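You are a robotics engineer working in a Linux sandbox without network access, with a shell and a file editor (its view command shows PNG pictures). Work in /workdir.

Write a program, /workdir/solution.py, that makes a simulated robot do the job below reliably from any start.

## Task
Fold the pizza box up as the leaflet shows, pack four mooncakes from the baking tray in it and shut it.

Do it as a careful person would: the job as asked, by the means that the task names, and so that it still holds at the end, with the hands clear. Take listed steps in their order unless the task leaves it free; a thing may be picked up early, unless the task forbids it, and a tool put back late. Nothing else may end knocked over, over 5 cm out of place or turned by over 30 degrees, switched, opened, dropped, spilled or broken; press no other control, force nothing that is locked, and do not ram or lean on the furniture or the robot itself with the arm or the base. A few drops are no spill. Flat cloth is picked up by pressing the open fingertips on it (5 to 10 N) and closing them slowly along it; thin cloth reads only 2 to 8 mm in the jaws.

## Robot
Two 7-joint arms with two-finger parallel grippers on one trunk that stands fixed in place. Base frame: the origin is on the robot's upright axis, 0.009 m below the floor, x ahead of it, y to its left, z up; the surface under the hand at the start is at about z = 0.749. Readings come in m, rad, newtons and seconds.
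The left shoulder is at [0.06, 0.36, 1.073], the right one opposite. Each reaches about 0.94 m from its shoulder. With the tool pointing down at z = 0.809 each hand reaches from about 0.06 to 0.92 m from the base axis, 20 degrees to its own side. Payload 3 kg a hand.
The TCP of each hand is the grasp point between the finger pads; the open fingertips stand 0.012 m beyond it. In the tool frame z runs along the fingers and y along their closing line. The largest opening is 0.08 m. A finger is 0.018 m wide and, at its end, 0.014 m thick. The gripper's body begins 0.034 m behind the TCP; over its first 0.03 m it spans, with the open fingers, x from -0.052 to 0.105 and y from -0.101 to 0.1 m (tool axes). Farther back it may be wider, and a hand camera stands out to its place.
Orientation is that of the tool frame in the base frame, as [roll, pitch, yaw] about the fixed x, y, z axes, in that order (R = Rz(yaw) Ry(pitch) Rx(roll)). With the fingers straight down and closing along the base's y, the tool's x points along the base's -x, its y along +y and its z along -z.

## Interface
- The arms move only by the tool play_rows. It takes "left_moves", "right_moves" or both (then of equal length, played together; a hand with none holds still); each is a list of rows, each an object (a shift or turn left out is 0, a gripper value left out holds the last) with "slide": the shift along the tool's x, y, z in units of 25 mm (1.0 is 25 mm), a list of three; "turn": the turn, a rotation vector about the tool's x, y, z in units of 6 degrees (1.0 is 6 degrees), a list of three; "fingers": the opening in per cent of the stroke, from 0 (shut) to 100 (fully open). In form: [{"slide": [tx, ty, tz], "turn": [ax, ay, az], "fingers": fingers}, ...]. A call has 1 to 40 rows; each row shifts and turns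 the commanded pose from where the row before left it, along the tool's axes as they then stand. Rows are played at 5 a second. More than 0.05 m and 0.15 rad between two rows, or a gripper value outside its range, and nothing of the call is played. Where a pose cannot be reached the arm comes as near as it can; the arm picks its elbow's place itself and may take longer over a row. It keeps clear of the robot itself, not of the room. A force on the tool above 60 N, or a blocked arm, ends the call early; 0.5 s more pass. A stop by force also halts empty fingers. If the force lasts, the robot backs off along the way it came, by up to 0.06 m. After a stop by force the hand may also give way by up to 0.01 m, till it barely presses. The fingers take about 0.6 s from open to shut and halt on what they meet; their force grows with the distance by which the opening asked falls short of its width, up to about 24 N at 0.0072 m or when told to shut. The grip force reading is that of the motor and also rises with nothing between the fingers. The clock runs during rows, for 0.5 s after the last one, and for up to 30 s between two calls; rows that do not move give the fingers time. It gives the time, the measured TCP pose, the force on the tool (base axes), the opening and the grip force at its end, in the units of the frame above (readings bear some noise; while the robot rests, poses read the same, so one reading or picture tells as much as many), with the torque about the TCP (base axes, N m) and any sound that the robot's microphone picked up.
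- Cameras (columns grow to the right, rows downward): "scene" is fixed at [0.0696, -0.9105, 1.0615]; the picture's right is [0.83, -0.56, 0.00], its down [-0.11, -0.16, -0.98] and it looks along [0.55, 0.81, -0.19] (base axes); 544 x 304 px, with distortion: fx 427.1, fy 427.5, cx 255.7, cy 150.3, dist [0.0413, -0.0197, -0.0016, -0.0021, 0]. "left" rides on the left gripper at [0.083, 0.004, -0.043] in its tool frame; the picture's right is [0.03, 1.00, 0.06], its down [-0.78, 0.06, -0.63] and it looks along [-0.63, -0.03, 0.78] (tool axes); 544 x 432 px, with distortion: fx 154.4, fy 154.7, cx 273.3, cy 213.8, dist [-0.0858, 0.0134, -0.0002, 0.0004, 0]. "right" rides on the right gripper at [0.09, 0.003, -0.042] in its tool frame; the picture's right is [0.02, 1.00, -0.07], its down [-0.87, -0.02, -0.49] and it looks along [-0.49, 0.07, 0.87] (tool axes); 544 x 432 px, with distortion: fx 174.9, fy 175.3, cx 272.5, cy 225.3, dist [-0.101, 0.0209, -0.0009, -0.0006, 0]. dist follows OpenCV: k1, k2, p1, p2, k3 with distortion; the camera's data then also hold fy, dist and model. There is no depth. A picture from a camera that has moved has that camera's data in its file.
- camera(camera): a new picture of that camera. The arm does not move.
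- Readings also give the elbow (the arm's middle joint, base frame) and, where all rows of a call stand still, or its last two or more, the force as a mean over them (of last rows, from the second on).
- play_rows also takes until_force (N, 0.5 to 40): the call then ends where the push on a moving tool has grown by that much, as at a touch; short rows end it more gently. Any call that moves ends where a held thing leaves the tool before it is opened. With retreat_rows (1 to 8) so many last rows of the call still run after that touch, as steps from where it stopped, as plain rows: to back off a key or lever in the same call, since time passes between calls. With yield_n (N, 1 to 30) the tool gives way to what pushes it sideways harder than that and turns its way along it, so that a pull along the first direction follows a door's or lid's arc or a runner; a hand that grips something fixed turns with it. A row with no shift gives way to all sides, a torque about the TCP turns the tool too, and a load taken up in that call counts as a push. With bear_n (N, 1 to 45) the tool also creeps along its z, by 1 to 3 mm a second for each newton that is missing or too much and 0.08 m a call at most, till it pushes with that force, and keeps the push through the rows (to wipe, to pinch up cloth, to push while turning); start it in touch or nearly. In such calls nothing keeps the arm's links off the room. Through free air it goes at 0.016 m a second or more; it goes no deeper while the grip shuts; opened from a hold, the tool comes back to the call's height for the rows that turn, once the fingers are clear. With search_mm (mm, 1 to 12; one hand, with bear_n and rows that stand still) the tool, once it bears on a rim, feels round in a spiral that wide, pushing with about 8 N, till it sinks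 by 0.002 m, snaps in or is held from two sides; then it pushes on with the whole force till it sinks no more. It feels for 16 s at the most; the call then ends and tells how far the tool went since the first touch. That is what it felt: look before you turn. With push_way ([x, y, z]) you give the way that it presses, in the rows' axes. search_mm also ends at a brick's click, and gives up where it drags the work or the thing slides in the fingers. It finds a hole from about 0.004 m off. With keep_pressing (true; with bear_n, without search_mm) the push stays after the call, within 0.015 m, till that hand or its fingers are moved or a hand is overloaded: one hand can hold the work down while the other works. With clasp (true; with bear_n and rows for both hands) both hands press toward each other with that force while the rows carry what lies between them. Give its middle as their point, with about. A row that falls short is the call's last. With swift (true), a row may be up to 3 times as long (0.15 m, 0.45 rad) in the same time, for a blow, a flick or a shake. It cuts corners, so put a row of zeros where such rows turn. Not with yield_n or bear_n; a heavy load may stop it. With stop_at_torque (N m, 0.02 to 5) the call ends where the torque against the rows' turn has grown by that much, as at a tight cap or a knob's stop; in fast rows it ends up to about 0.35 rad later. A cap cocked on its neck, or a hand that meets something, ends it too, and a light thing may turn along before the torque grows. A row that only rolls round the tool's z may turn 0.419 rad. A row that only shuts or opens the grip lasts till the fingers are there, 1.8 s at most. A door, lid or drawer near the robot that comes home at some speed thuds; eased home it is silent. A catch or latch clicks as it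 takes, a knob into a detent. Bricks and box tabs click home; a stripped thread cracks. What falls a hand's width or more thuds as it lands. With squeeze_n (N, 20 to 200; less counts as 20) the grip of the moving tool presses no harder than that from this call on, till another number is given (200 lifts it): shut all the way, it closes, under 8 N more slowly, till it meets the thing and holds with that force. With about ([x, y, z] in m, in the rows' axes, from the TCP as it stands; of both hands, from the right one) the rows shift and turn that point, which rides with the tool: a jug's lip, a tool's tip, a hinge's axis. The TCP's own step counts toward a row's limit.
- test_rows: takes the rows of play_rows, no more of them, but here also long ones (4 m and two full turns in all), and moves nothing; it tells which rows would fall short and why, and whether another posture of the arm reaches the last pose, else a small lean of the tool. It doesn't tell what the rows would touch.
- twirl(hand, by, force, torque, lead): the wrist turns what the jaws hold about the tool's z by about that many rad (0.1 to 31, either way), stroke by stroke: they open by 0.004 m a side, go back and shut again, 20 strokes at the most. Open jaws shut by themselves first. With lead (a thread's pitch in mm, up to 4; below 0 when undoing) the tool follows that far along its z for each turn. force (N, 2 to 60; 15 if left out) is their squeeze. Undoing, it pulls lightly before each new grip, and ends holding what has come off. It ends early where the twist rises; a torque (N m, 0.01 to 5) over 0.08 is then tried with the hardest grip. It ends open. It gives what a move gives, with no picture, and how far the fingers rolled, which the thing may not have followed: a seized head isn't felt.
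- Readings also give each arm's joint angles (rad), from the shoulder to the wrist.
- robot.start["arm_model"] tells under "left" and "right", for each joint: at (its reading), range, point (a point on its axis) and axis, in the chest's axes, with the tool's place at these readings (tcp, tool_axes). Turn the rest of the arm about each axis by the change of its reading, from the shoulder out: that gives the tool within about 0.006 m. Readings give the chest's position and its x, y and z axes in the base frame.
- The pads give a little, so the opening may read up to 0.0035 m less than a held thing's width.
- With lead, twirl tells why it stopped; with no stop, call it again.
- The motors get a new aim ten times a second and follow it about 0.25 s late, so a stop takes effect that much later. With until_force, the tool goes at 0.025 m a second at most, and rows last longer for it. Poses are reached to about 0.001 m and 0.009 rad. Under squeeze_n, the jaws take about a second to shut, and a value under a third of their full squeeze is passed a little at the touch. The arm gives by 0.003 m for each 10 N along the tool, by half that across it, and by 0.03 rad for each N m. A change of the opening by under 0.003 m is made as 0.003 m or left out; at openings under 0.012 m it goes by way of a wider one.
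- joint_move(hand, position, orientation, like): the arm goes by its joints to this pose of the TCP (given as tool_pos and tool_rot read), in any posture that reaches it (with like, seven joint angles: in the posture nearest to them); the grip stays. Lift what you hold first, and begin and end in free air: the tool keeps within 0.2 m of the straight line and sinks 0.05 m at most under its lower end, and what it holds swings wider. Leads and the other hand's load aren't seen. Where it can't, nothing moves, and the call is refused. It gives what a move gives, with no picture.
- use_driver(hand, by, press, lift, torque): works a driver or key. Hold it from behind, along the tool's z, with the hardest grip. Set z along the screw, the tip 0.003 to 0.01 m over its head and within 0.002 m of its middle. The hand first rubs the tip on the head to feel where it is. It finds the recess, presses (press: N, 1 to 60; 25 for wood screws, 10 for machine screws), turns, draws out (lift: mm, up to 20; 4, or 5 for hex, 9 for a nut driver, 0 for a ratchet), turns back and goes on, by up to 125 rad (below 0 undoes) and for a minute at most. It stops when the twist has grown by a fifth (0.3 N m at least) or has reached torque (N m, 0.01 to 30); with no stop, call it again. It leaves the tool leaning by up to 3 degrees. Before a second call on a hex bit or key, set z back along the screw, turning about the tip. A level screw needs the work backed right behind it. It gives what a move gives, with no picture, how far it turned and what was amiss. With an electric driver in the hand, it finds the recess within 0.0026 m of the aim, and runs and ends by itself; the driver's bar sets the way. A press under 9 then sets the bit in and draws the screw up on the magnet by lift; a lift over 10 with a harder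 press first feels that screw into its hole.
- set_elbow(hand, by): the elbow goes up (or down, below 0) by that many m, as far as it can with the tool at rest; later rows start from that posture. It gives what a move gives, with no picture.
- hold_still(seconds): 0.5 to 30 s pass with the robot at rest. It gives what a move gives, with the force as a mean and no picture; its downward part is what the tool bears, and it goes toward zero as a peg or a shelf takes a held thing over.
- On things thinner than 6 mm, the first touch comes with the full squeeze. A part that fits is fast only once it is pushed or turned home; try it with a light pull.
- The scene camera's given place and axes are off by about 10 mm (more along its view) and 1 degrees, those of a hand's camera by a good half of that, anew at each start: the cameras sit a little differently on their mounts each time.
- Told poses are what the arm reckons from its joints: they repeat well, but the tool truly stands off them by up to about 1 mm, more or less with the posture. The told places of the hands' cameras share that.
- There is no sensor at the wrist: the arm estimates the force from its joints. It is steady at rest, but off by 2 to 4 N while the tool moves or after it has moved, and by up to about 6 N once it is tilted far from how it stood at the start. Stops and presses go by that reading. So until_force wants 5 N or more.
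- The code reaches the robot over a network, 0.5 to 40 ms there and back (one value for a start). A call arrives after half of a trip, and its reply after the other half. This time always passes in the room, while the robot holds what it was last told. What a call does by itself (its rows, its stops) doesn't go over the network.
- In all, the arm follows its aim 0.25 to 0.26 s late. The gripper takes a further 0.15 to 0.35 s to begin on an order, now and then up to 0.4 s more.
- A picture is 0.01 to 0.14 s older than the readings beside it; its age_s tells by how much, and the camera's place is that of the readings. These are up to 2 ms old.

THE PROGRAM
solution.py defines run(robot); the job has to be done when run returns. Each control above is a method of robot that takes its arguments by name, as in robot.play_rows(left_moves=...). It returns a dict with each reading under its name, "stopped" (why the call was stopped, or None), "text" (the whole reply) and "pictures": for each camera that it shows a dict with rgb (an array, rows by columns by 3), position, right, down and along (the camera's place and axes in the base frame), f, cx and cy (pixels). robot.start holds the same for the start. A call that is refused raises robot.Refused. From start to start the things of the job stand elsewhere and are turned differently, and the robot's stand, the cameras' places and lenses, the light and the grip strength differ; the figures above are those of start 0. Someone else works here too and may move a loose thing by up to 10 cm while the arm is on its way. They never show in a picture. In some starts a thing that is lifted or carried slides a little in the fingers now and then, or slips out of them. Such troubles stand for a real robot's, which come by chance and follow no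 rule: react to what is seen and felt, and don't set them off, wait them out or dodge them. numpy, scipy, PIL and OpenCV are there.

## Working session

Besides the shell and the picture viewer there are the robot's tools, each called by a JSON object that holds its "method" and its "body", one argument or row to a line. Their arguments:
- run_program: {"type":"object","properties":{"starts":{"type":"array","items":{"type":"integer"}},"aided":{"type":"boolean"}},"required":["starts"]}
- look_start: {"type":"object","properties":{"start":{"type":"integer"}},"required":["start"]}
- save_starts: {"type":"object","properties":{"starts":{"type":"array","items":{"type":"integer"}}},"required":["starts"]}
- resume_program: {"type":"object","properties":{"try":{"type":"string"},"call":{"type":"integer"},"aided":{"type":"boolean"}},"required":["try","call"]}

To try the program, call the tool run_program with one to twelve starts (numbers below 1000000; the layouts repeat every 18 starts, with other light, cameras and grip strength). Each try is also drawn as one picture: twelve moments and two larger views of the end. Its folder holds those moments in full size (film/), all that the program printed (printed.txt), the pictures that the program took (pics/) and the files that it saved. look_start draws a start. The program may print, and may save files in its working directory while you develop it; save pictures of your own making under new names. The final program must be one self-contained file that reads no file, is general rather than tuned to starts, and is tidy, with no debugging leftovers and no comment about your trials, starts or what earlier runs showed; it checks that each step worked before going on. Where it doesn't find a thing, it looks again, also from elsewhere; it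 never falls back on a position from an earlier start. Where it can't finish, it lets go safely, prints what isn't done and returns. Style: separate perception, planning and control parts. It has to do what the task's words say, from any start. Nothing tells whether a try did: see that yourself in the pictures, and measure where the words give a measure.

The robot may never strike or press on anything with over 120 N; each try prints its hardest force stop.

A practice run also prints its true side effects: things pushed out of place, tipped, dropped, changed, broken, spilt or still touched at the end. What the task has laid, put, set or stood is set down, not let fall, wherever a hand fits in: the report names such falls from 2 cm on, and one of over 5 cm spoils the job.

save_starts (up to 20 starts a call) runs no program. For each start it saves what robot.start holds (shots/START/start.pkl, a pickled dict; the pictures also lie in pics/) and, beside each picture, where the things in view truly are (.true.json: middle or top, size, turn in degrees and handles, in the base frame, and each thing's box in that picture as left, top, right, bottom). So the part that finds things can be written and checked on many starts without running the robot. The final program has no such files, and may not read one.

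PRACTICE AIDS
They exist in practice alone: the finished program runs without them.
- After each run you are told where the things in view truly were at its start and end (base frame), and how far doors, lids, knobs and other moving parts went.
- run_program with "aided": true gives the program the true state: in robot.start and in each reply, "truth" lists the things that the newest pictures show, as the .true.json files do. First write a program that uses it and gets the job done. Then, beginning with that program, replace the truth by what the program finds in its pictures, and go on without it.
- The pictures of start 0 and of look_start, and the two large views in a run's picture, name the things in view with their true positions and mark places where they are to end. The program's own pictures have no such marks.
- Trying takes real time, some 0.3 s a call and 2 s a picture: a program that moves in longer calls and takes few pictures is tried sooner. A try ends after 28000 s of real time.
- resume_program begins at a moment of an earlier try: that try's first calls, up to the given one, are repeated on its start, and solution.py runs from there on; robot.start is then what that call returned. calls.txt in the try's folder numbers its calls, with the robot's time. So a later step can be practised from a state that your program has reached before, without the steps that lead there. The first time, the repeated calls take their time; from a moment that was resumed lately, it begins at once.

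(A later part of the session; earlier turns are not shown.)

View /workdir/tmp/scenes.png

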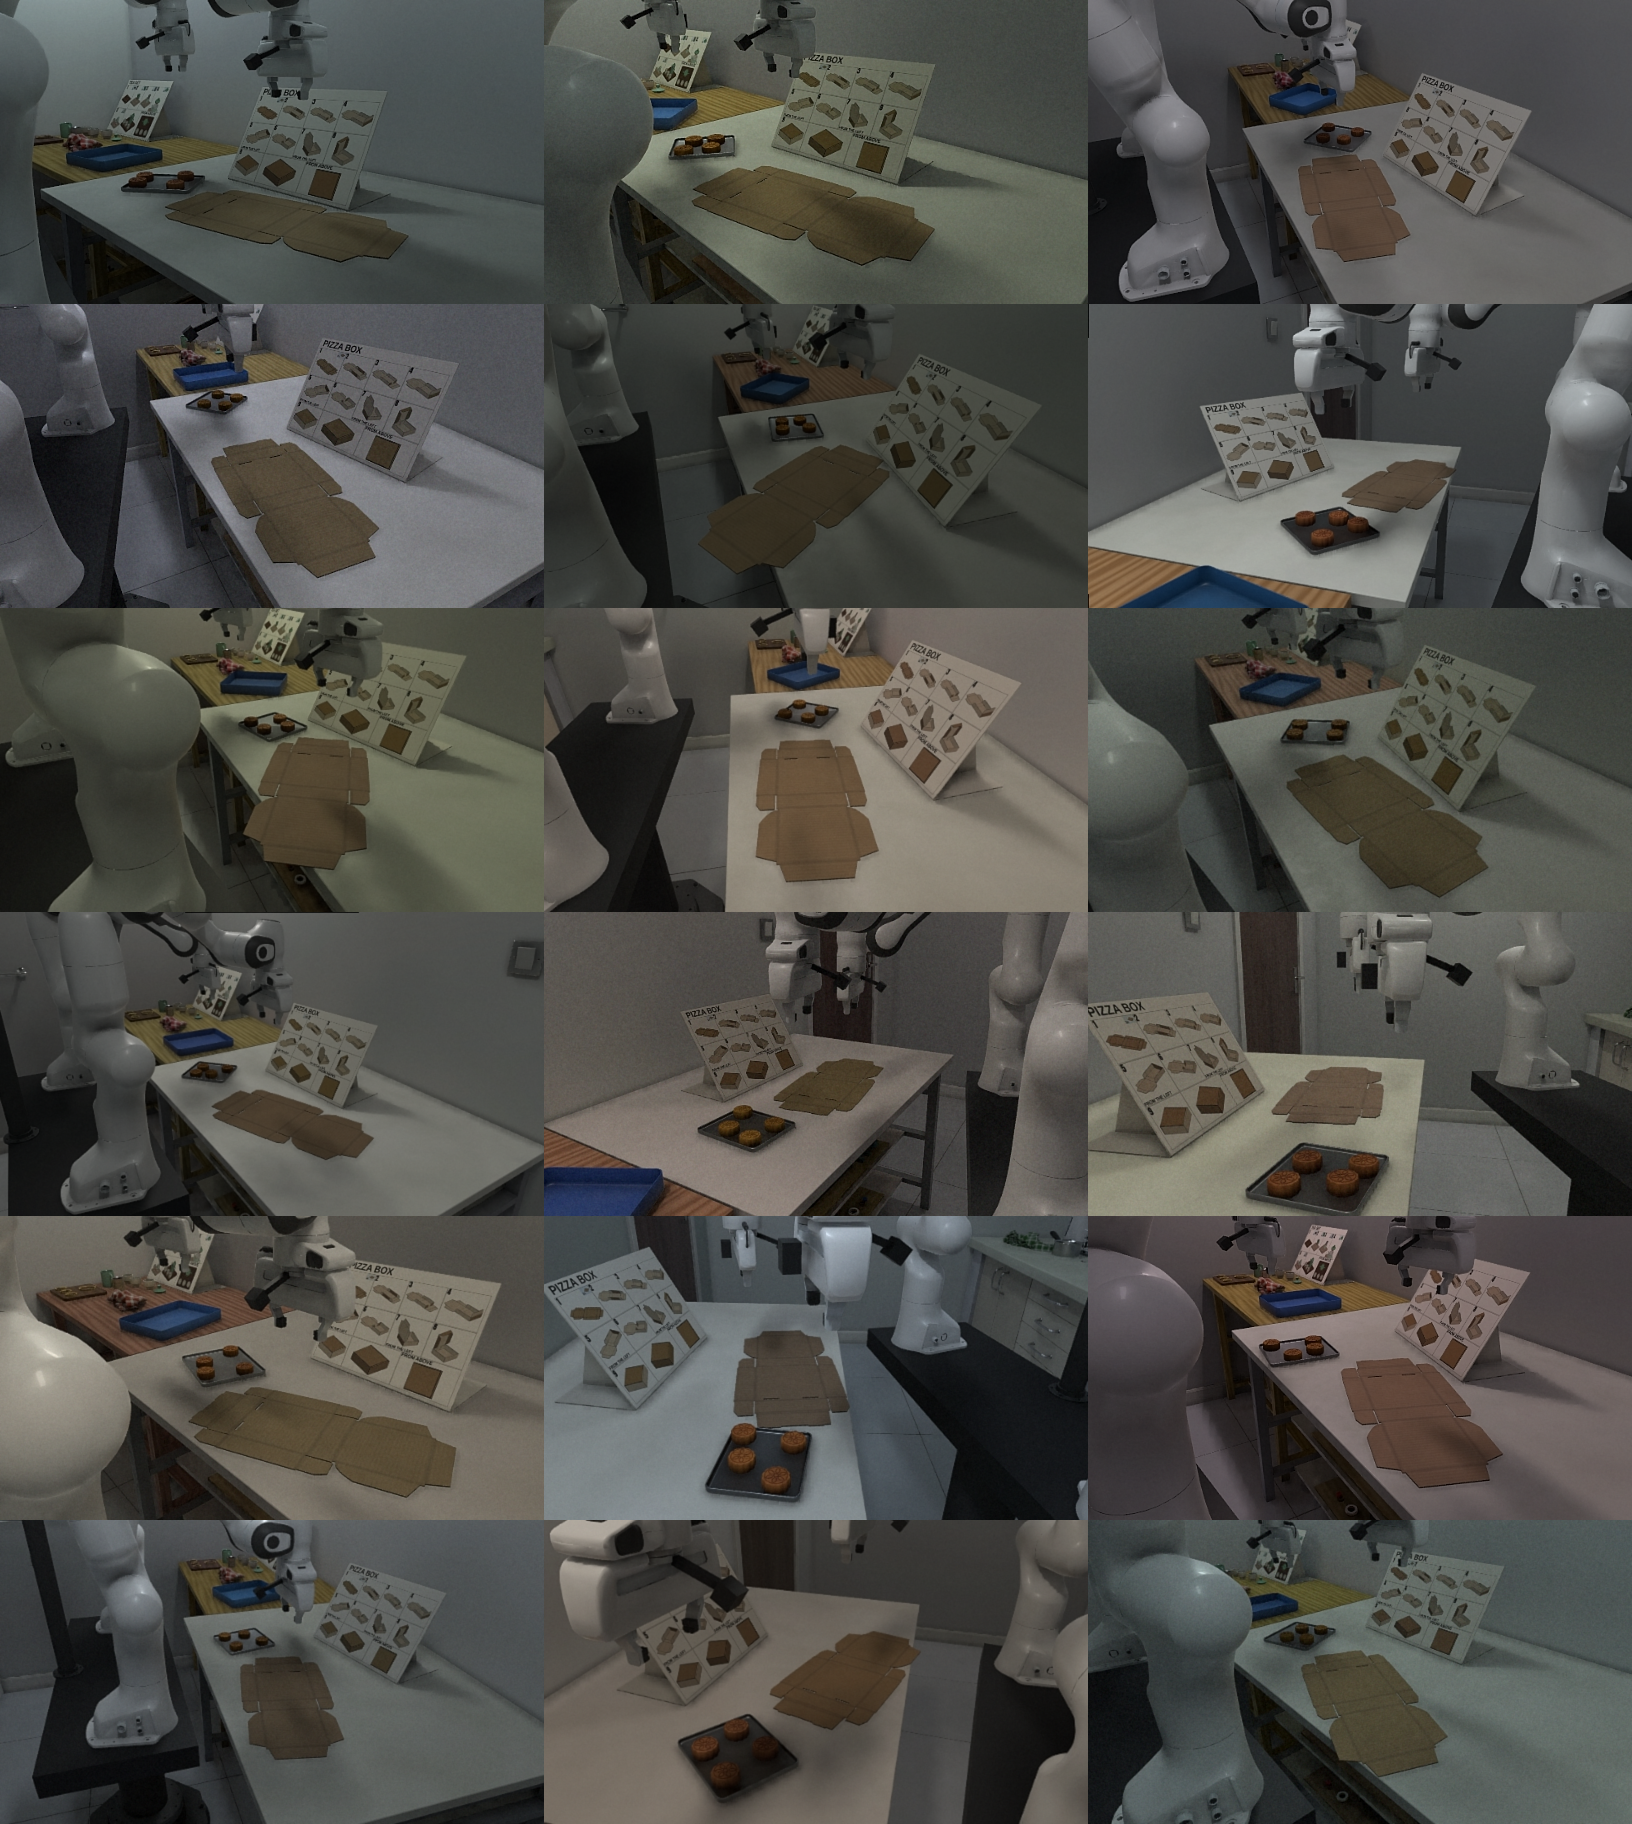

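View /workdir/tmp/r0.png

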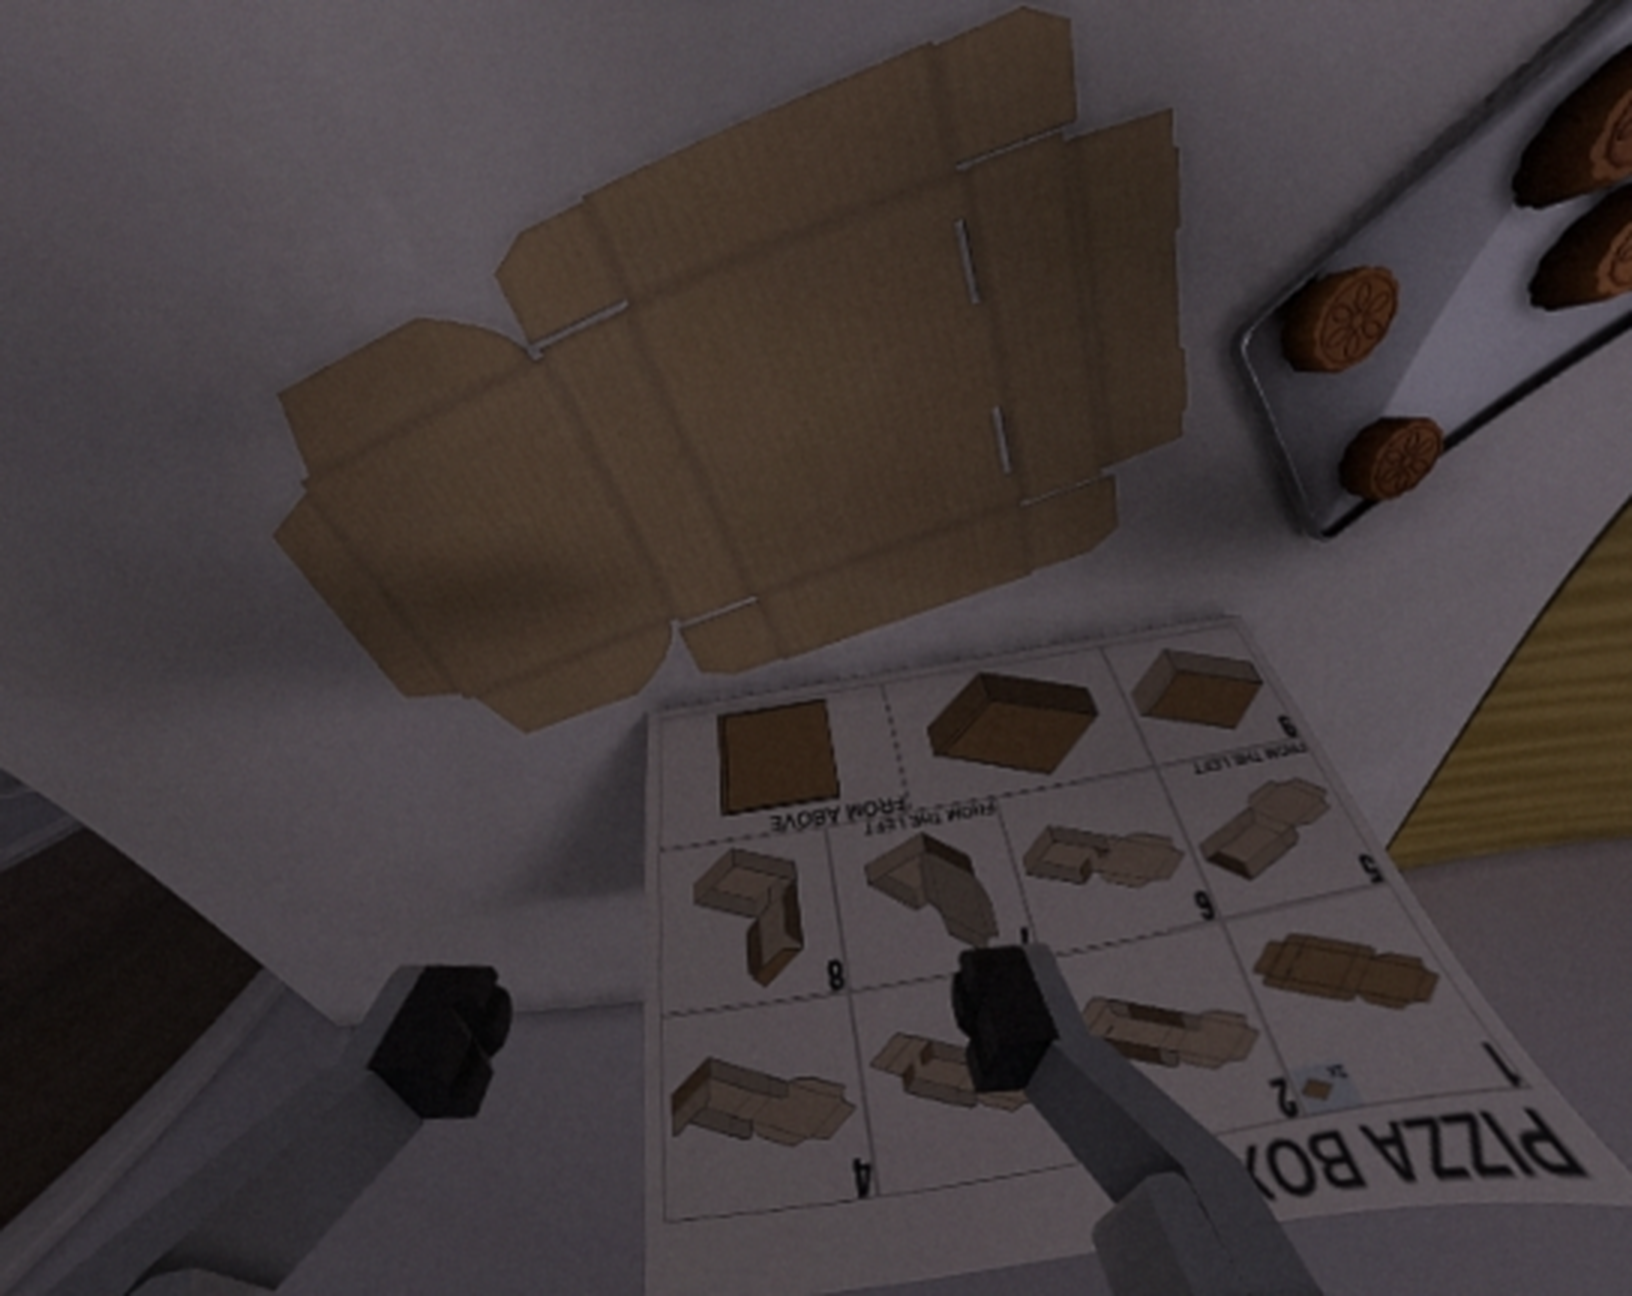

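```bash
cd /workdir; cat > solution.py <<'EOF'
import numpy as np, pickle, json
from scipy.spatial.transform import Rotation as Rot

def pose(r,h):
    return np.array(r[h+'_tool_pos']), Rot.from_euler('xyz',r[h+'_tool_rot']).as_matrix()
def rows(p0,R0,p1,R1,n=None):
    rv=Rot.from_matrix(R0.T@R1).as_rotvec()
    n=n or int(max(np.linalg.norm(p1-p0)/0.03,np.linalg.norm(rv)/0.12))+1
    out=[];R=R0
    for i in range(n):
        out.append(dict(slide=list(R.T@(p1-p0)/n/0.025),turn=list(rv/n/np.radians(6))))
        R=R@Rot.from_rotvec(rv/n).as_matrix()
    return out
DOWN=np.diag([-1.,1,-1])
def run(robot):
    r=robot.start
    P=[]
    def go(h,p,R):
        nonlocal r
        r=robot.play_rows(**{h+'_moves':rows(*pose(r,h),np.array(p),R)})
        print(r['text']); print(r.keys(), list(r.get('pictures',{})))
        c=robot.camera(camera=h)
        print(c.keys()); print(c['text'])
        P.append(c)
    Ry=lambda a:Rot.from_euler('y',a,degrees=True).as_matrix()
    Rz=lambda a:Rot.from_euler('z',a,degrees=True).as_matrix()
    go('right',[0.62,-0.14,1.0],Ry(25)@DOWN)
    go('right',[0.62,-0.06,0.90],Ry(25)@DOWN)
    go('right',[0.66,-0.2,0.90],Ry(25)@DOWN)
    go('right',[0.70,-0.38,0.90],Ry(25)@DOWN)
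    go('right',[0.68,-0.15,0.95],Rz(10)@Ry(-20)@DOWN)
    go('right',[0.74,-0.14,0.99],Rz(10)@Ry(-10)@DOWN)
    go('right',[0.72,0.03,0.99],Rz(10)@Ry(-10)@DOWN)
    go('right',[0.69,0.03,0.91],Rz(10)@Ry(-10)@DOWN)
    go('right',[0.71,-0.14,0.91],Rz(10)@Ry(-10)@DOWN)
    pickle.dump(P,open('P.pkl','wb'))
EOF
```

```text
(no output)
```

{"method": "run_program", "body": {
  "starts": [0],
  "aided": true
}}

```text
start 0: the program ran to its end; ended at 14 s after 18 calls; force stops 0; side effects: none; picture: runs/002_start0/film.png
truly, at the start (base frame, m): pizza box middle [0.562, -0.139, 0.75], turned -159.0 degrees; mooncake middle [0.57, 0.201, 0.764], turned 138.0 degrees; pizza box inside top [0.562, -0.141, 0.752], turned -159.0 degrees; mooncake middle [0.432, 0.214, 0.764], turned 69.0 degrees; mooncake middle [0.504, 0.127, 0.764], turned -104.0 degrees; mooncake middle [0.471, 0.26, 0.764], turned -56.0 degrees; pizza box left back ear middle [0.699, -0.205, 0.75], turned to 0.0 degrees (shut 90.0, open 0.0); pizza box back wall middle [0.601, -0.243, 0.75], turned to -0.0 degrees (shut 90.0, open 0.0); pizza box left side middle [0.661, -0.102, 0.75], turned to 0.0 degrees (shut 90.0, open 0.0); box leaflet middle [0.809, -0.042, 0.882], turned -80.0 degrees; pizza box left lid wing middle [0.729, -0.311, 0.75], turned to 0.0 degrees (shut 90.0, open 0.0); pizza box lid middle [0.638, -0.342, 0.75], turned to 0.0 degrees (shut 90.0, open 0.0); pizza box right back ear middle [0.502, -0.279, 0.75], turned to 0.0 degrees (shut 90.0, open 0.0); pizza box right side middle [0.463, -0.176, 0.75], turned to 0.0 degrees (shut 90.0, open 0.0); pizza box left front ear middle [0.621, 0.003, 0.75], turned to -0.0 degrees (shut 90.0, open 0.0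); pizza box front wall middle [0.523, -0.035, 0.75], turned to -0.0 degrees (shut 90.0, open 0.0)
truly, at the end (base frame, m): pizza box middle [0.562, -0.139, 0.75], turned -159.0 degrees; mooncake middle [0.57, 0.201, 0.764], turned 138.0 degrees; pizza box inside top [0.562, -0.141, 0.752], turned -159.0 degrees; mooncake middle [0.432, 0.214, 0.764], turned 69.0 degrees; mooncake middle [0.504, 0.127, 0.764], turned -104.0 degrees; mooncake middle [0.471, 0.26, 0.764], turned -56.0 degrees; box leaflet middle [0.809, -0.042, 0.882], turned -80.0 degrees; pizza box left side middle [0.661, -0.102, 0.75], turned to 0.0 degrees (shut 90.0, open 0.0); pizza box left back ear middle [0.699, -0.205, 0.75], turned to 0.0 degrees (shut 90.0, open 0.0); pizza box back wall middle [0.601, -0.243, 0.75], turned to -0.0 degrees (shut 90.0, open 0.0); pizza box left front ear middle [0.621, 0.003, 0.75], turned to -0.0 degrees (shut 90.0, open 0.0); pizza box left lid wing middle [0.729, -0.311, 0.75], turned to 0.0 degrees (shut 90.0, open 0.0); pizza box front wall middle [0.523, -0.035, 0.75], turned to -0.0 degrees (shut 90.0, open 0.0); pizza box lid middle [0.638, -0.342, 0.75], turned to 0.0 degrees (shut 90.0, open 0.0); pizza box wall top middle [0.513, -0.01, 0.75], turned to -0.0 degrees (shut 90.0, open 0.0); pizza box right side middle [0.463, -0.176, 0.75], turned to 0.0 degrees (shut 90.0, open 0.0)
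truly, parts that move: pizza box left back ear turns from 90 (shut) to 0 (open) degrees: 0 at the start, 0 to 0 on the way, 0 at the end; pizza box back wall turns from 90 (shut) to 0 (open) degrees: -0 at the start, -0 to -0 on the way, -0 at the end; pizza box left side turns from 90 (shut) to 0 (open) degrees: 0 at the start, 0 to 0 on the way, 0 at the end; pizza box left lid wing turns from 90 (shut) to 0 (open) degrees: 0 at the start, 0 to 0 on the way, 0 at the end; pizza box lid turns from 90 (shut) to 0 (open) degrees: 0 at the start, 0 to 0 on the way, 0 at the end; pizza box right back ear turns from 90 (shut) to 0 (open) degrees: 0 at the start, 0 to 0 on the way, 0 at the end; pizza box right side turns from 90 (shut) to 0 (open) degrees: 0 at the start, 0 to 0 on the way, 0 at the end; pizza box left front ear turns from 90 (shut) to 0 (open) degrees: -0 at the start, -0 to -0 on the way, -0 at the end
, -0.1, 0.1]
left_gripper_width: 0.0799
left_finger_force: 0.0
left_joint angles: [0.129, -0.056, 0.047, 2.126, 0.003, 1.072, 0.175]
left_elbow: [0.1239, 0.3481, 1.393]
right_tool_pos: [0.69, 0.0297, 0.9096]
right_tool_rot: [3.138, 0.176, -2.96]
right_ft_force: [-0.9, 1.0, -0.3]
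right_ft_torque: [-0.13, -0.13, 0.06]
right_gripper_width: 0.0799
right_finger_force: 0.0
right_joint angles: [0.489, 0.689, 0.091, 1.531, -0.173, 0.764, 0.487]
right_elbow: [0.2899, -0.229, 1.265]
right joints allow a turn about the tool's z of: [2.094, -4.538]
chest position: [-0.0002, -0.0, 1.0732]
chest axes: [[1.0, 0.0, 0.0001], [0.0, 1.0, 0.0], [-0.0001, 0.0, 1.0]]
dict_keys(['stopped', 'text', 'time', 'left_tool_pos', 'left_tool_rot', 'left_ft_force', 'left_ft_torque', 'left_gripper_width', 'left_finger_force', 'left_joint angles', 'left_elbow', 'right_tool_pos', 'right_tool_rot', 'right_ft_force', 'right_ft_torque', 'right_gripper_width', 'right_finger_force', 'right_joint angles', 'right_elbow', "right joints allow a turn about the tool's z of", 'chest position', 'chest axes', 'truth', 'pictures']) []
dict_keys(['stopped', 'text', 'taken', 'truth', 'pictures'])
taken
time: 14.3
left_tool_pos: [0.5812, 0.2667, 1.0747]
left_tool_rot: [-3.141, 0.0, -3.142]
left_ft_force: [-0.3, -0.3, -0.2]
left_ft_torque: [-0.14, -0.05, 0.03]
left_gripper_width: 0.0799
left_finger_force: 0.0
left_joint angles: [0.129, -0.056, 0.047, 2.126, 0.003, 1.072, 0.175]
left_elbow: [0.1239, 0.3481, 1.393]
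right_tool_pos: [0.7091, -0.1389, 0.9106]
right_tool_rot: [-3.141, 0.171, -2.971]
right_ft_force: [-0.1, 1.5, -0.3]
right_ft_torque: [-0.26, -0.03, 0.04]
right_gripper_width: 0.0799
right_finger_force: 0.1
right_joint angles: [0.257, 0.525, 0.082, 1.808, -0.113, 0.642, 0.239]
right_elbow: [0.2809, -0.2948, 1.3051]
right joints allow a turn about the tool's z of: [2.443, -4.363]
chest position: [-0.0002, 0.0001, 1.0732]
chest axes: [[1.0, 0.0, 0.0001], [0.0, 1.0, -0.0001], [-0.0001, 0.0001, 1.0]]
dict_keys(['stopped', 'text', 'time', 'left_tool_pos', 'left_tool_rot', 'left_ft_force', 'left_ft_torque', 'left_gripper_width', 'left_finger_force', 'left_joint angles', 'left_elbow', 'right_tool_pos', 'right_tool_rot', 'right_ft_force', 'right_ft_torque', 'right_gripper_width', 'right_finger_force', 'right_joint angles', 'right_elbow', "right joints allow a turn about the tool's z of", 'chest position', 'chest axes', 'truth', 'pictures']) []
dict_keys(['stopped', 'text', 'taken', 'truth', 'pictures'])
taken
```

```bash
cd /workdir; ls -R runs/002_start0 | head -60; cat runs/002_start0/calls.txt | cut -c1-200; python3 -c "
import pickle,numpy as np
from PIL import Image
P=pickle.load(open('runs/002_start0/P.pkl','rb'))
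ims=[p['pictures']['right']['rgb'][::-1,::-1] for p in P]
W=np.vstack([np.hstack(ims[3*i:3*i+3]) for i in range(3)])
Image.fromarray(np.clip(W*1.8,0,255).astype('uint8')).save('tmp/a.png')
T={}
for p in P:
    for t in p['truth']: T[t['name']]=t
for t in T.values(): print(t)
"
```

```text
runs/002_start0:
P.pkl
calls.txt
film
film.png
pics
printed.txt
solution.py

runs/002_start0/film:
00_0s.png
01_0s.png
02_6s.png
03_6s.png
04_6s.png
05_6s.png
06_11s.png
07_11s.png
08_11s.png
09_11s.png
10_14s.png
11_14s.png

runs/002_start0/pics:
000_left.json
000_left.png
000_right.json
000_right.png
000_scene.json
000_scene.png
002_right.json
002_right.png
004_right.json
004_right.png
006_right.json
006_right.png
009_right.json
009_right.png
011_right.json
011_right.png
013_right.json
013_right.png
016_right.json
016_right.png
018_right.json
018_right.png
020_right.json
020_right.png
1 1.4 s play_rows
2 1.4 s camera
3 2.9 s play_rows
4 2.9 s camera
5 4.4 s play_rows
6 4.5 s camera
7 6.4 s play_rows
8 6.4 s camera
9 8.5 s play_rows
10 8.5 s camera
11 9.7 s play_rows
12 9.7 s camera
13 11.4 s play_rows
14 11.4 s camera
15 12.6 s play_rows
16 12.6 s camera
17 14.3 s play_rows
18 14.3 s camera
{'name': 'pizza box', 'centre': [0.562, -0.139, 0.75], 'size': [0.163, 0.173, 0.003], 'yaw': -159.0, 'tilt': 0, 'foot_top_z': [0.749, 0.752]}
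{'name': 'mooncake', 'centre': [0.471, 0.26, 0.764], 'size': [0.047, 0.047, 0.023], 'yaw': -56.0, 'tilt': 0, 'foot_top_z': [0.753, 0.776]}
{'name': 'pizza box inside', 'top': [0.562, -0.141, 0.752], 'size': [0.136, 0.136], 'yaw': -159.0}
{'name': 'pizza box left side', 'centre': [0.661, -0.102, 0.75], 'moves': 'turns', 'axis': [0.35, -0.94, 0.0], 'pivot': [0.638, -0.11, 0.75], 'now': 0.0, 'shut_open': [90.0, 0.0]}
{'name': 'box leaflet', 'centre': [0.809, -0.042, 0.882], 'size': [0.42, 0.193, 0.265], 'yaw': -80.0, 'tilt': 0, 'foot_top_z': [0.749, 1.014]}
{'name': 'pizza box left back ear', 'centre': [0.699, -0.205, 0.75], 'handles': [[0.697, -0.228, 0.75]], 'moves': 'turns', 'axis': [-0.94, -0.35, 0.0], 'pivot': [0.691, -0.18, 0.75], 'now': 0.0, 'shut_open': [90.0, 0.0]}
{'name': 'pizza box back wall', 'centre': [0.601, -0.243, 0.75], 'moves': 'turns', 'axis': [-0.94, -0.35, 0.0], 'pivot': [0.592, -0.22, 0.75], 'now': -0.0, 'shut_open': [90.0, 0.0]}
{'name': 'pizza box front wall', 'centre': [0.523, -0.035, 0.75], 'moves': 'turns', 'axis': [0.94, 0.35, 0.0], 'pivot': [0.531, -0.058, 0.75], 'now': -0.0, 'shut_open': [90.0, 0.0]}
{'name': 'pizza box left front ear', 'centre': [0.621, 0.003, 0.75], 'handles': [[0.604, 0.021, 0.75]], 'moves': 'turns', 'axis': [0.94, 0.35, 0.0], 'pivot': [0.632, -0.024, 0.75], 'now': -0.0, 'shut_open': [90.0, 0.0]}
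{'name': 'pizza box right side', 'centre': [0.463, -0.176, 0.75], 'moves': 'turns', 'axis': [-0.35, 0.94, 0.0], 'pivot': [0.485, -0.168, 0.75], 'now': 0.0, 'shut_open': [90.0, 0.0]}
{'name': 'pizza box wall top', 'centre': [0.513, -0.01, 0.75], 'moves': 'turns', 'axis': [0.94, 0.35, 0.0], 'pivot': [0.514, -0.013, 0.75], 'now': -0.0, 'shut_open': [90.0, 0.0]}
{'name': 'pizza box right back ear', 'centre': [0.502, -0.279, 0.75], 'handles': [[0.513, -0.297, 0.75]], 'moves': 'turns', 'axis': [-0.94, -0.35, 0.0], 'pivot': [0.492, -0.254, 0.75], 'now': 0.0, 'shut_open': [90.0, 0.0]}
{'name': 'pizza box inner wall', 'centre': [0.504, 0.015, 0.75], 'handles': [[0.498, 0.03, 0.75]], 'moves': 'turns', 'axis': [0.94, 0.35, 0.0], 'pivot': [0.512, -0.007, 0.75], 'now': 0.0, 'shut_open': [90.0, 0.0]}
{'name': 'pizza box right front ear', 'centre': [0.423, -0.071, 0.75], 'handles': [[0.419, -0.048, 0.75]], 'moves': 'turns', 'axis': [0.94, 0.35, 0.0], 'pivot': [0.433, -0.099, 0.75], 'now': -0.0, 'shut_open': [90.0, 0.0]}
{'name': 'pizza box left lid wing', 'centre': [0.729, -0.311, 0.75], 'handles': [[0.745, -0.316, 0.75]], 'moves': 'turns', 'axis': [0.35, -0.94, 0.0], 'pivot': [0.71, -0.315, 0.75], 'now': 0.0, 'shut_open': [90.0, 0.0]}
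{'name': 'pizza box lid', 'centre': [0.638, -0.342, 0.75], 'moves': 'turns', 'axis': [-0.94, -0.35, 0.0], 'pivot': [0.609, -0.265, 0.75], 'now': 0.0, 'shut_open': [90.0, 0.0]}
{'name': 'pizza box right lid wing', 'centre': [0.55, -0.378, 0.75], 'handles': [[0.541, -0.393, 0.75]], 'moves': 'turns', 'axis': [-0.35, 0.94, 0.0], 'pivot': [0.566, -0.369, 0.75], 'now': 0.0, 'shut_open': [90.0, 0.0]}
{'name': 'pizza box lid flap', 'centre': [0.673, -0.436, 0.75], 'handles': [[0.678, -0.448, 0.75]], 'moves': 'turns', 'axis': [-0.94, -0.35, 0.0], 'pivot': [0.667, -0.418, 0.75], 'now': 0.0, 'shut_open': [90.0, 0.0]}
{'name': 'baking tray', 'centre': [0.503, 0.195, 0.755], 'size': [0.161, 0.192, 0.012], 'yaw': 46.0, 'tilt': 0, 'foot_top_z': [0.749, 0.761]}
```

View /workdir/tmp/a.png

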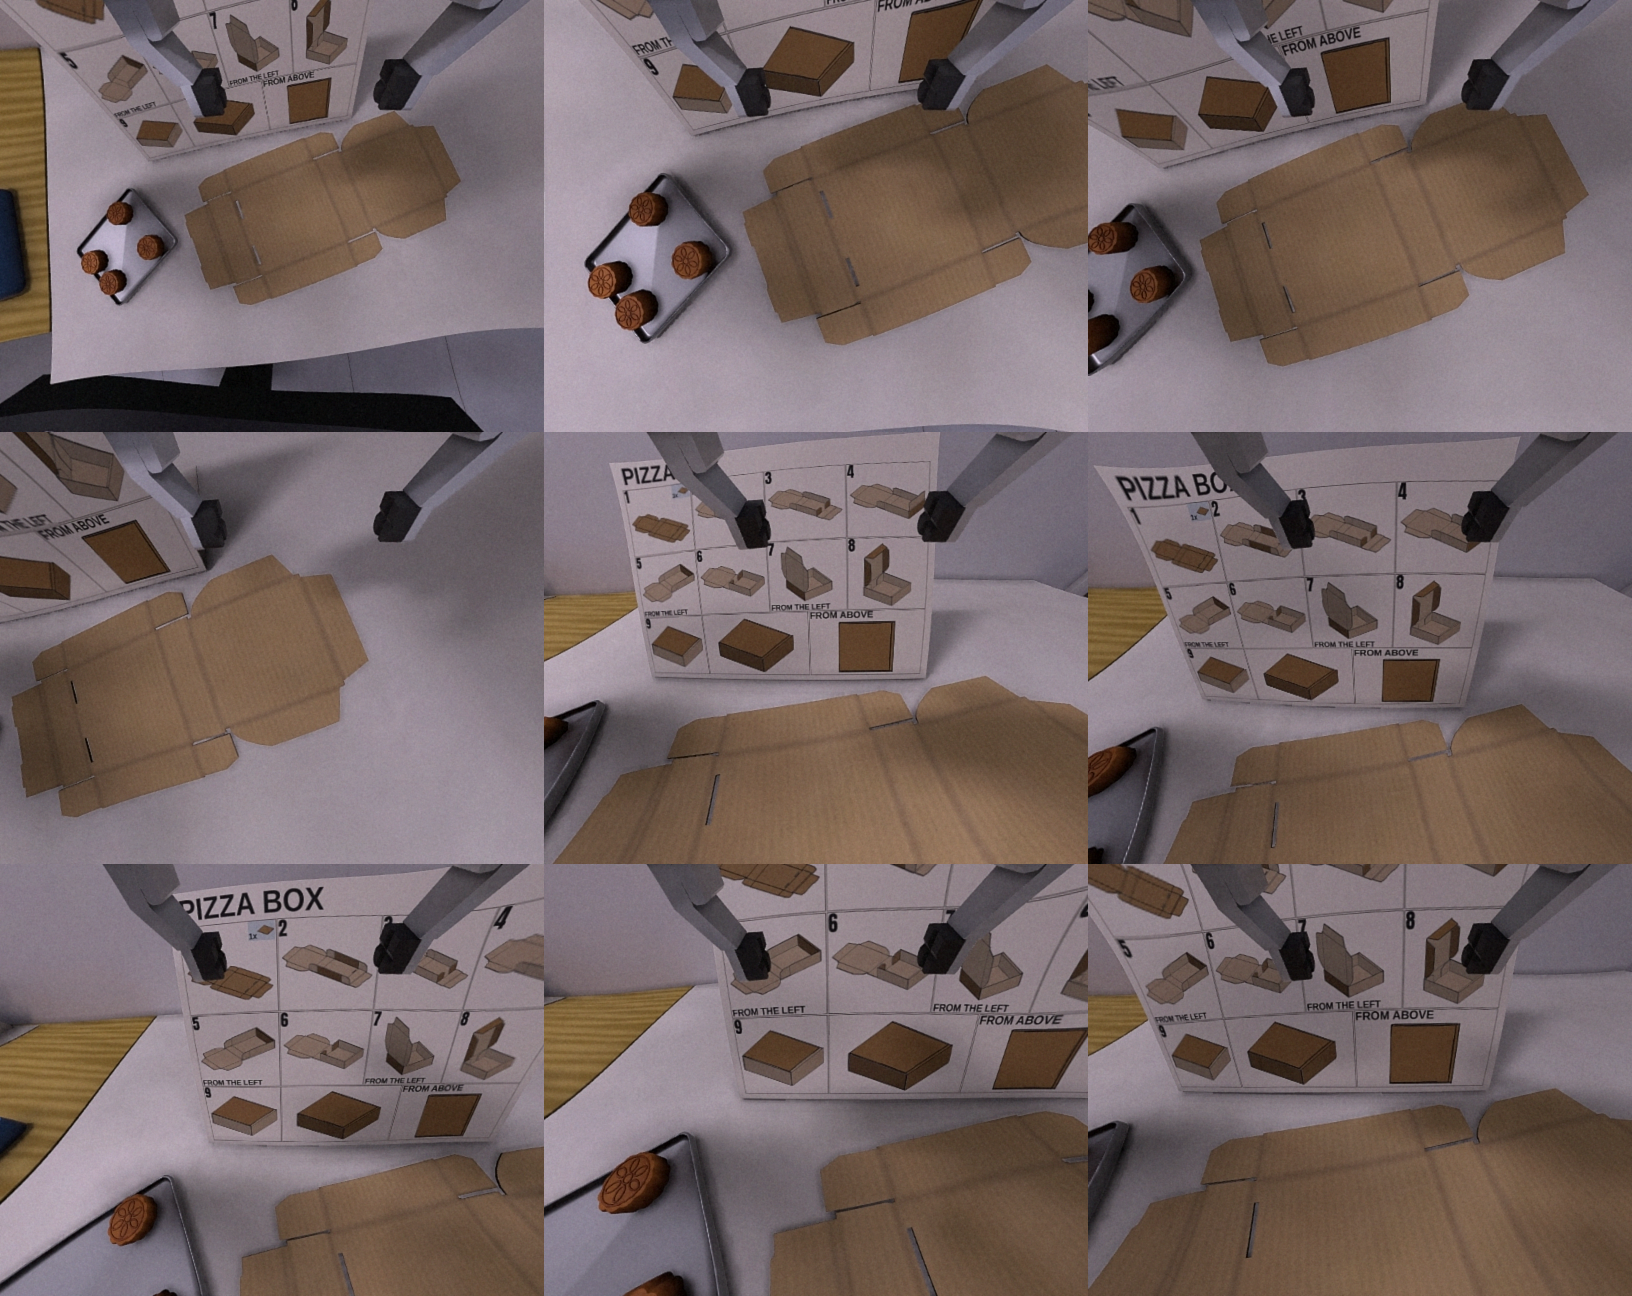

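View /workdir/runs/002_start0/film.png

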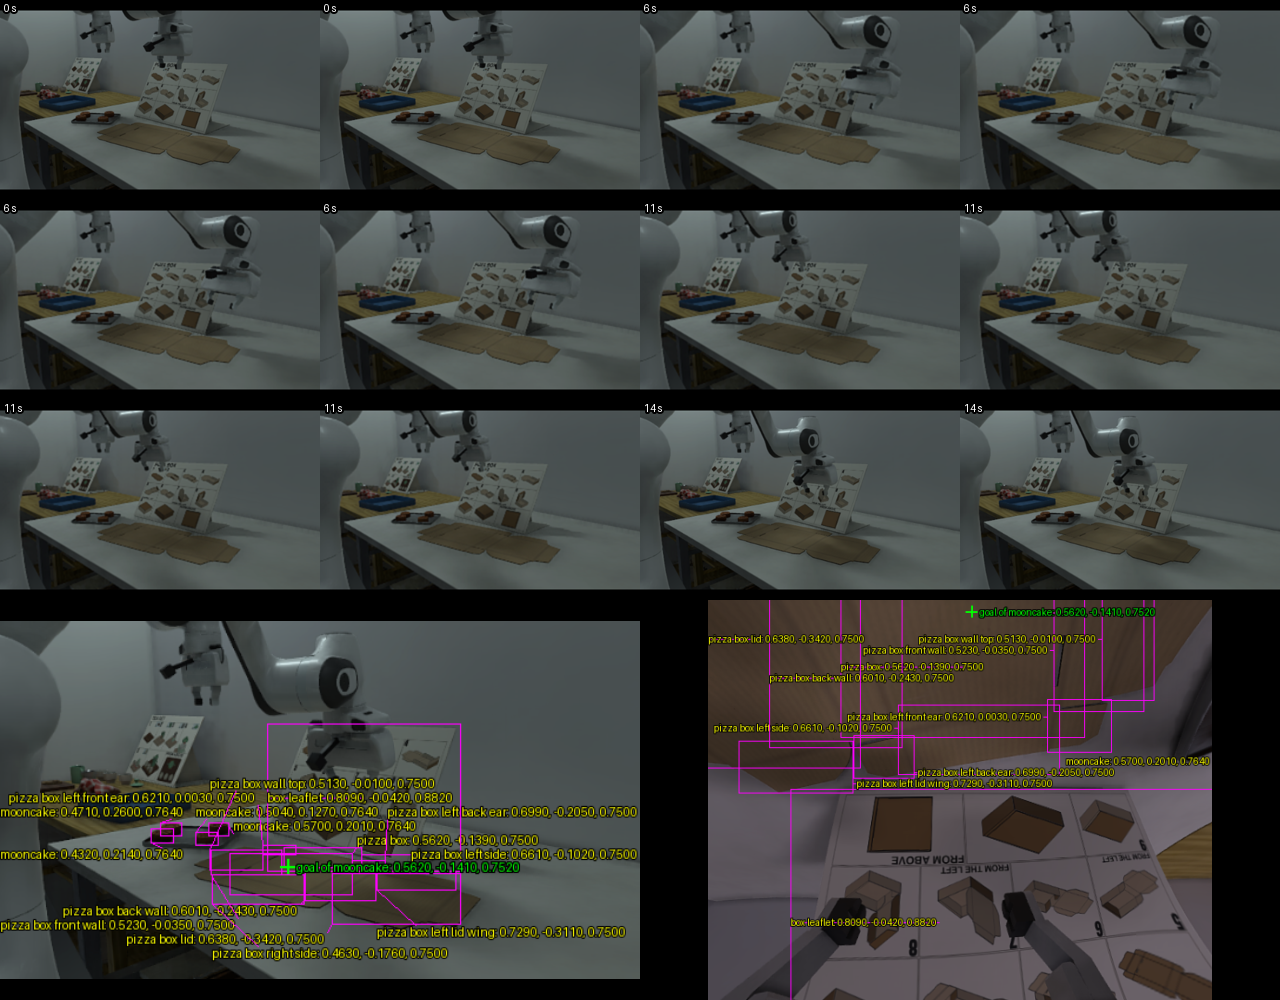

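```bash
cd /workdir; cat > devlib.py <<'EOF'
import pickle,numpy as np,cv2
from PIL import Image
def project(pic,P):
    P=np.asarray(P,float); d=P-np.asarray(pic['position'])
    x=d@np.asarray(pic['right']);y=d@np.asarray(pic['down']);z=d@np.asarray(pic['along'])
    z=np.maximum(z,1e-4)
    x=x/z;y=y/z;k1,k2,p1,p2,k3=pic['dist'];r2=x*x+y*y
    g=1+k1*r2+k2*r2**2+k3*r2**3
    xd=x*g+2*p1*x*y+p2*(r2+2*x*x);yd=y*g+p1*(r2+2*y*y)+2*p2*x*y
    return np.stack([pic['f']*xd+pic['cx'],pic['fy']*yd+pic['cy']],-1)
def rect(pic,o,ex,ey,xr,yr,res):
    X,Y=np.meshgrid(np.arange(xr[0],xr[1],res),np.arange(yr[1],yr[0],-res))
    P=np.asarray(o)+X[...,None]*ex+Y[...,None]*ey
    uv=project(pic,P).astype('float32')
    return cv2.remap(pic['rgb'],uv[...,0],uv[...,1],cv2.INTER_CUBIC)
def save(a,f,g=1.0): Image.fromarray(np.clip(a*g,0,255).astype('uint8')).save(f)
EOF
python3 -c "
from devlib import *
P=pickle.load(open('runs/002_start0/P.pkl','rb'))
a=P[6]['pictures']['right']['rgb'][::-1,::-1][30:290,170:544]
b=P[4]['pictures']['right']['rgb'][::-1,::-1][0:260,50:424]
c=P[8]['pictures']['right']['rgb'][::-1,::-1][0:260,50:424]
d=P[7]['pictures']['right']['rgb'][::-1,::-1][0:260,170:544]
save(cv2.resize(np.vstack([np.hstack([a,b]),np.hstack([d,c])]),None,fx=2.2,fy=2.2,interpolation=cv2.INTER_CUBIC),'tmp/a.png',2.2)
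th=np.radians(20.5)
ex=np.array([np.sin(th),-np.cos(th),0]); ey=np.array([np.cos(th),np.sin(th),0])
im=rect(P[2]['pictures']['right'],[0.562,-0.139,0.752],ex,ey,(-0.2,0.36),(-0.15,0.15),1/3000)
im=np.clip(im*2.,0,255).astype('uint8')
for x in range(-200,360,20):
    cv2.line(im,((x+200)*3,0),((x+200)*3,10),(255,0,0)); cv2.putText(im,str(x),((x+200)*3-12,22),0,0.4,(255,0,0))
for y in range(-140,150,20):
    cv2.line(im,(0,(150-y)*3),(10,(150-y)*3),(255,0,0)); cv2.putText(im,str(y),(12,(150-y)*3+4),0,0.4,(255,0,0))
save(im,'tmp/b.png')
"
python3 - <<'EOF'
import json,numpy as np,collections
D=collections.defaultdict(list)
for s in range(18):
    T={}
    for c in ['scene','left','right']:
        for t in json.load(open(f'/workdir/shots/{s}/pics/000_{c}.true.json'))['things']: T[t['name']]=t
    c=np.array(T['pizza box']['centre'])
    if 'pizza box lid' not in T: print(s,'nolid');continue
    ex=np.array(T['pizza box lid']['centre'])-np.array(T.get('pizza box front wall',T['pizza box'])['centre']); ex[2]=0; L=np.linalg.norm(ex); ex/=L; ey=np.cross([0,0,1],ex)
    print(s,round(L,4),end='; ')
    for n,t in T.items():
        for k in ('centre','pivot','handles'):
            if n.startswith('pizza') and k in t:
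                p=np.array(t[k]).reshape(-1)-c
                D[n,k].append([p@ex,p@ey,p[2]])
print()
for k,v in sorted(D.items()): print(k,len(v),np.round(np.mean(v,0)*1000,1),np.round(np.std(v,0)*1000,1))
EOF
```

```text
0 0.3278; 1 nolid
2 0.3271; 3 nolid
4 nolid
5 nolid
6 0.3277; 7 0.327; 8 0.3277; 9 nolid
10 0.327; 11 nolid
12 0.3265; 13 0.327; 14 0.327; 15 nolid
16 nolid
17 nolid

('pizza box', 'centre') 9 [0. 0. 0.] [0. 0. 0.]
('pizza box back wall', 'centre') 9 [ 1.106e+02 -1.000e-01  0.000e+00] [0.4 0.4 0. ]
('pizza box back wall', 'pivot') 9 [86.6 -0.1  0. ] [0.5 0.5 0. ]
('pizza box front wall', 'centre') 9 [-110.7   -0.     0. ] [0.4 0.4 0. ]
('pizza box front wall', 'pivot') 9 [-86.8  -0.    0. ] [0.4 0.3 0. ]
('pizza box left back ear', 'centre') 9 [110.  105.1   0. ] [0.3 0.3 0. ]
('pizza box left back ear', 'handles') 9 [130.7  95.4   0. ] [0.4 0.4 0. ]
('pizza box left back ear', 'pivot') 9 [ 83.3 106.1   0. ] [0.5 0.3 0. ]
('pizza box left front ear', 'centre') 4 [-112.4  105.4    0. ] [0.6 0.3 0. ]
('pizza box left front ear', 'handles') 4 [-135.3   95.9    0. ] [0.2 0.3 0. ]
('pizza box left front ear', 'pivot') 4 [-83.2 106.2   0. ] [0.3 0.6 0. ]
('pizza box left lid wing', 'centre') 3 [219.5  95.6   0. ] [0.4 0.6 0. ]
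('pizza box left lid wing', 'handles') 3 [230.1 108.8   0. ] [0.3 0.6 0. ]
('pizza box left lid wing', 'pivot') 3 [216.1  76.9   0. ] [0.5 0.5 0. ]
('pizza box left side', 'centre') 9 [1.000e-01 1.057e+02 0.000e+00] [0.4 0.3 0. ]
('pizza box left side', 'pivot') 9 [-0.  81.6  0. ] [0.4 0.5 0. ]
('pizza box lid', 'centre') 9 [216.5  -0.    0. ] [0.4 0.4 0. ]
('pizza box lid', 'pivot') 9 [134.6  -0.2   0. ] [0.4 0.3 0. ]
('pizza box right back ear', 'centre') 9 [ 110.2 -105.4    0. ] [0.3 0.2 0. ]
('pizza box right back ear', 'handles') 9 [ 130.6 -101.2    0. ] [0.5 0.5 0. ]
('pizza box right back ear', 'pivot') 9 [  83.1 -106.2    0. ] [0.4 0.4 0. ]
('pizza box right front ear', 'centre') 5 [-112.5 -105.6    0. ] [0.4 0.4 0. ]
('pizza box right front ear', 'handles') 5 [-135.5 -101.3    0. ] [0.2 0.2 0. ]
('pizza box right front ear', 'pivot') 5 [ -83.4 -106.3    0. ] [0.4 0.4 0. ]
('pizza box right lid wing', 'centre') 2 [219.3 -95.7   0. ] [0.  0.2 0. ]
('pizza box right lid wing', 'handles') 2 [ 230.2 -109.2    0. ] [0.2 0.2 0. ]
('pizza box right lid wing', 'pivot') 2 [215.8 -77.    0. ] [0.  0.1 0. ]
('pizza box right side', 'centre') 9 [  -0.2 -105.6    0. ] [0.5 0.3 0. ]
('pizza box right side', 'pivot') 9 [  0.  -81.6   0. ] [0.3 0.4 0. ]
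('pizza box wall top', 'centre') 6 [-138.2    0.3    0. ] [0.5 0.4 0. ]
('pizza box wall top', 'pivot') 6 [-134.5    0.2    0. ] [0.3 0.3 0. ]
```

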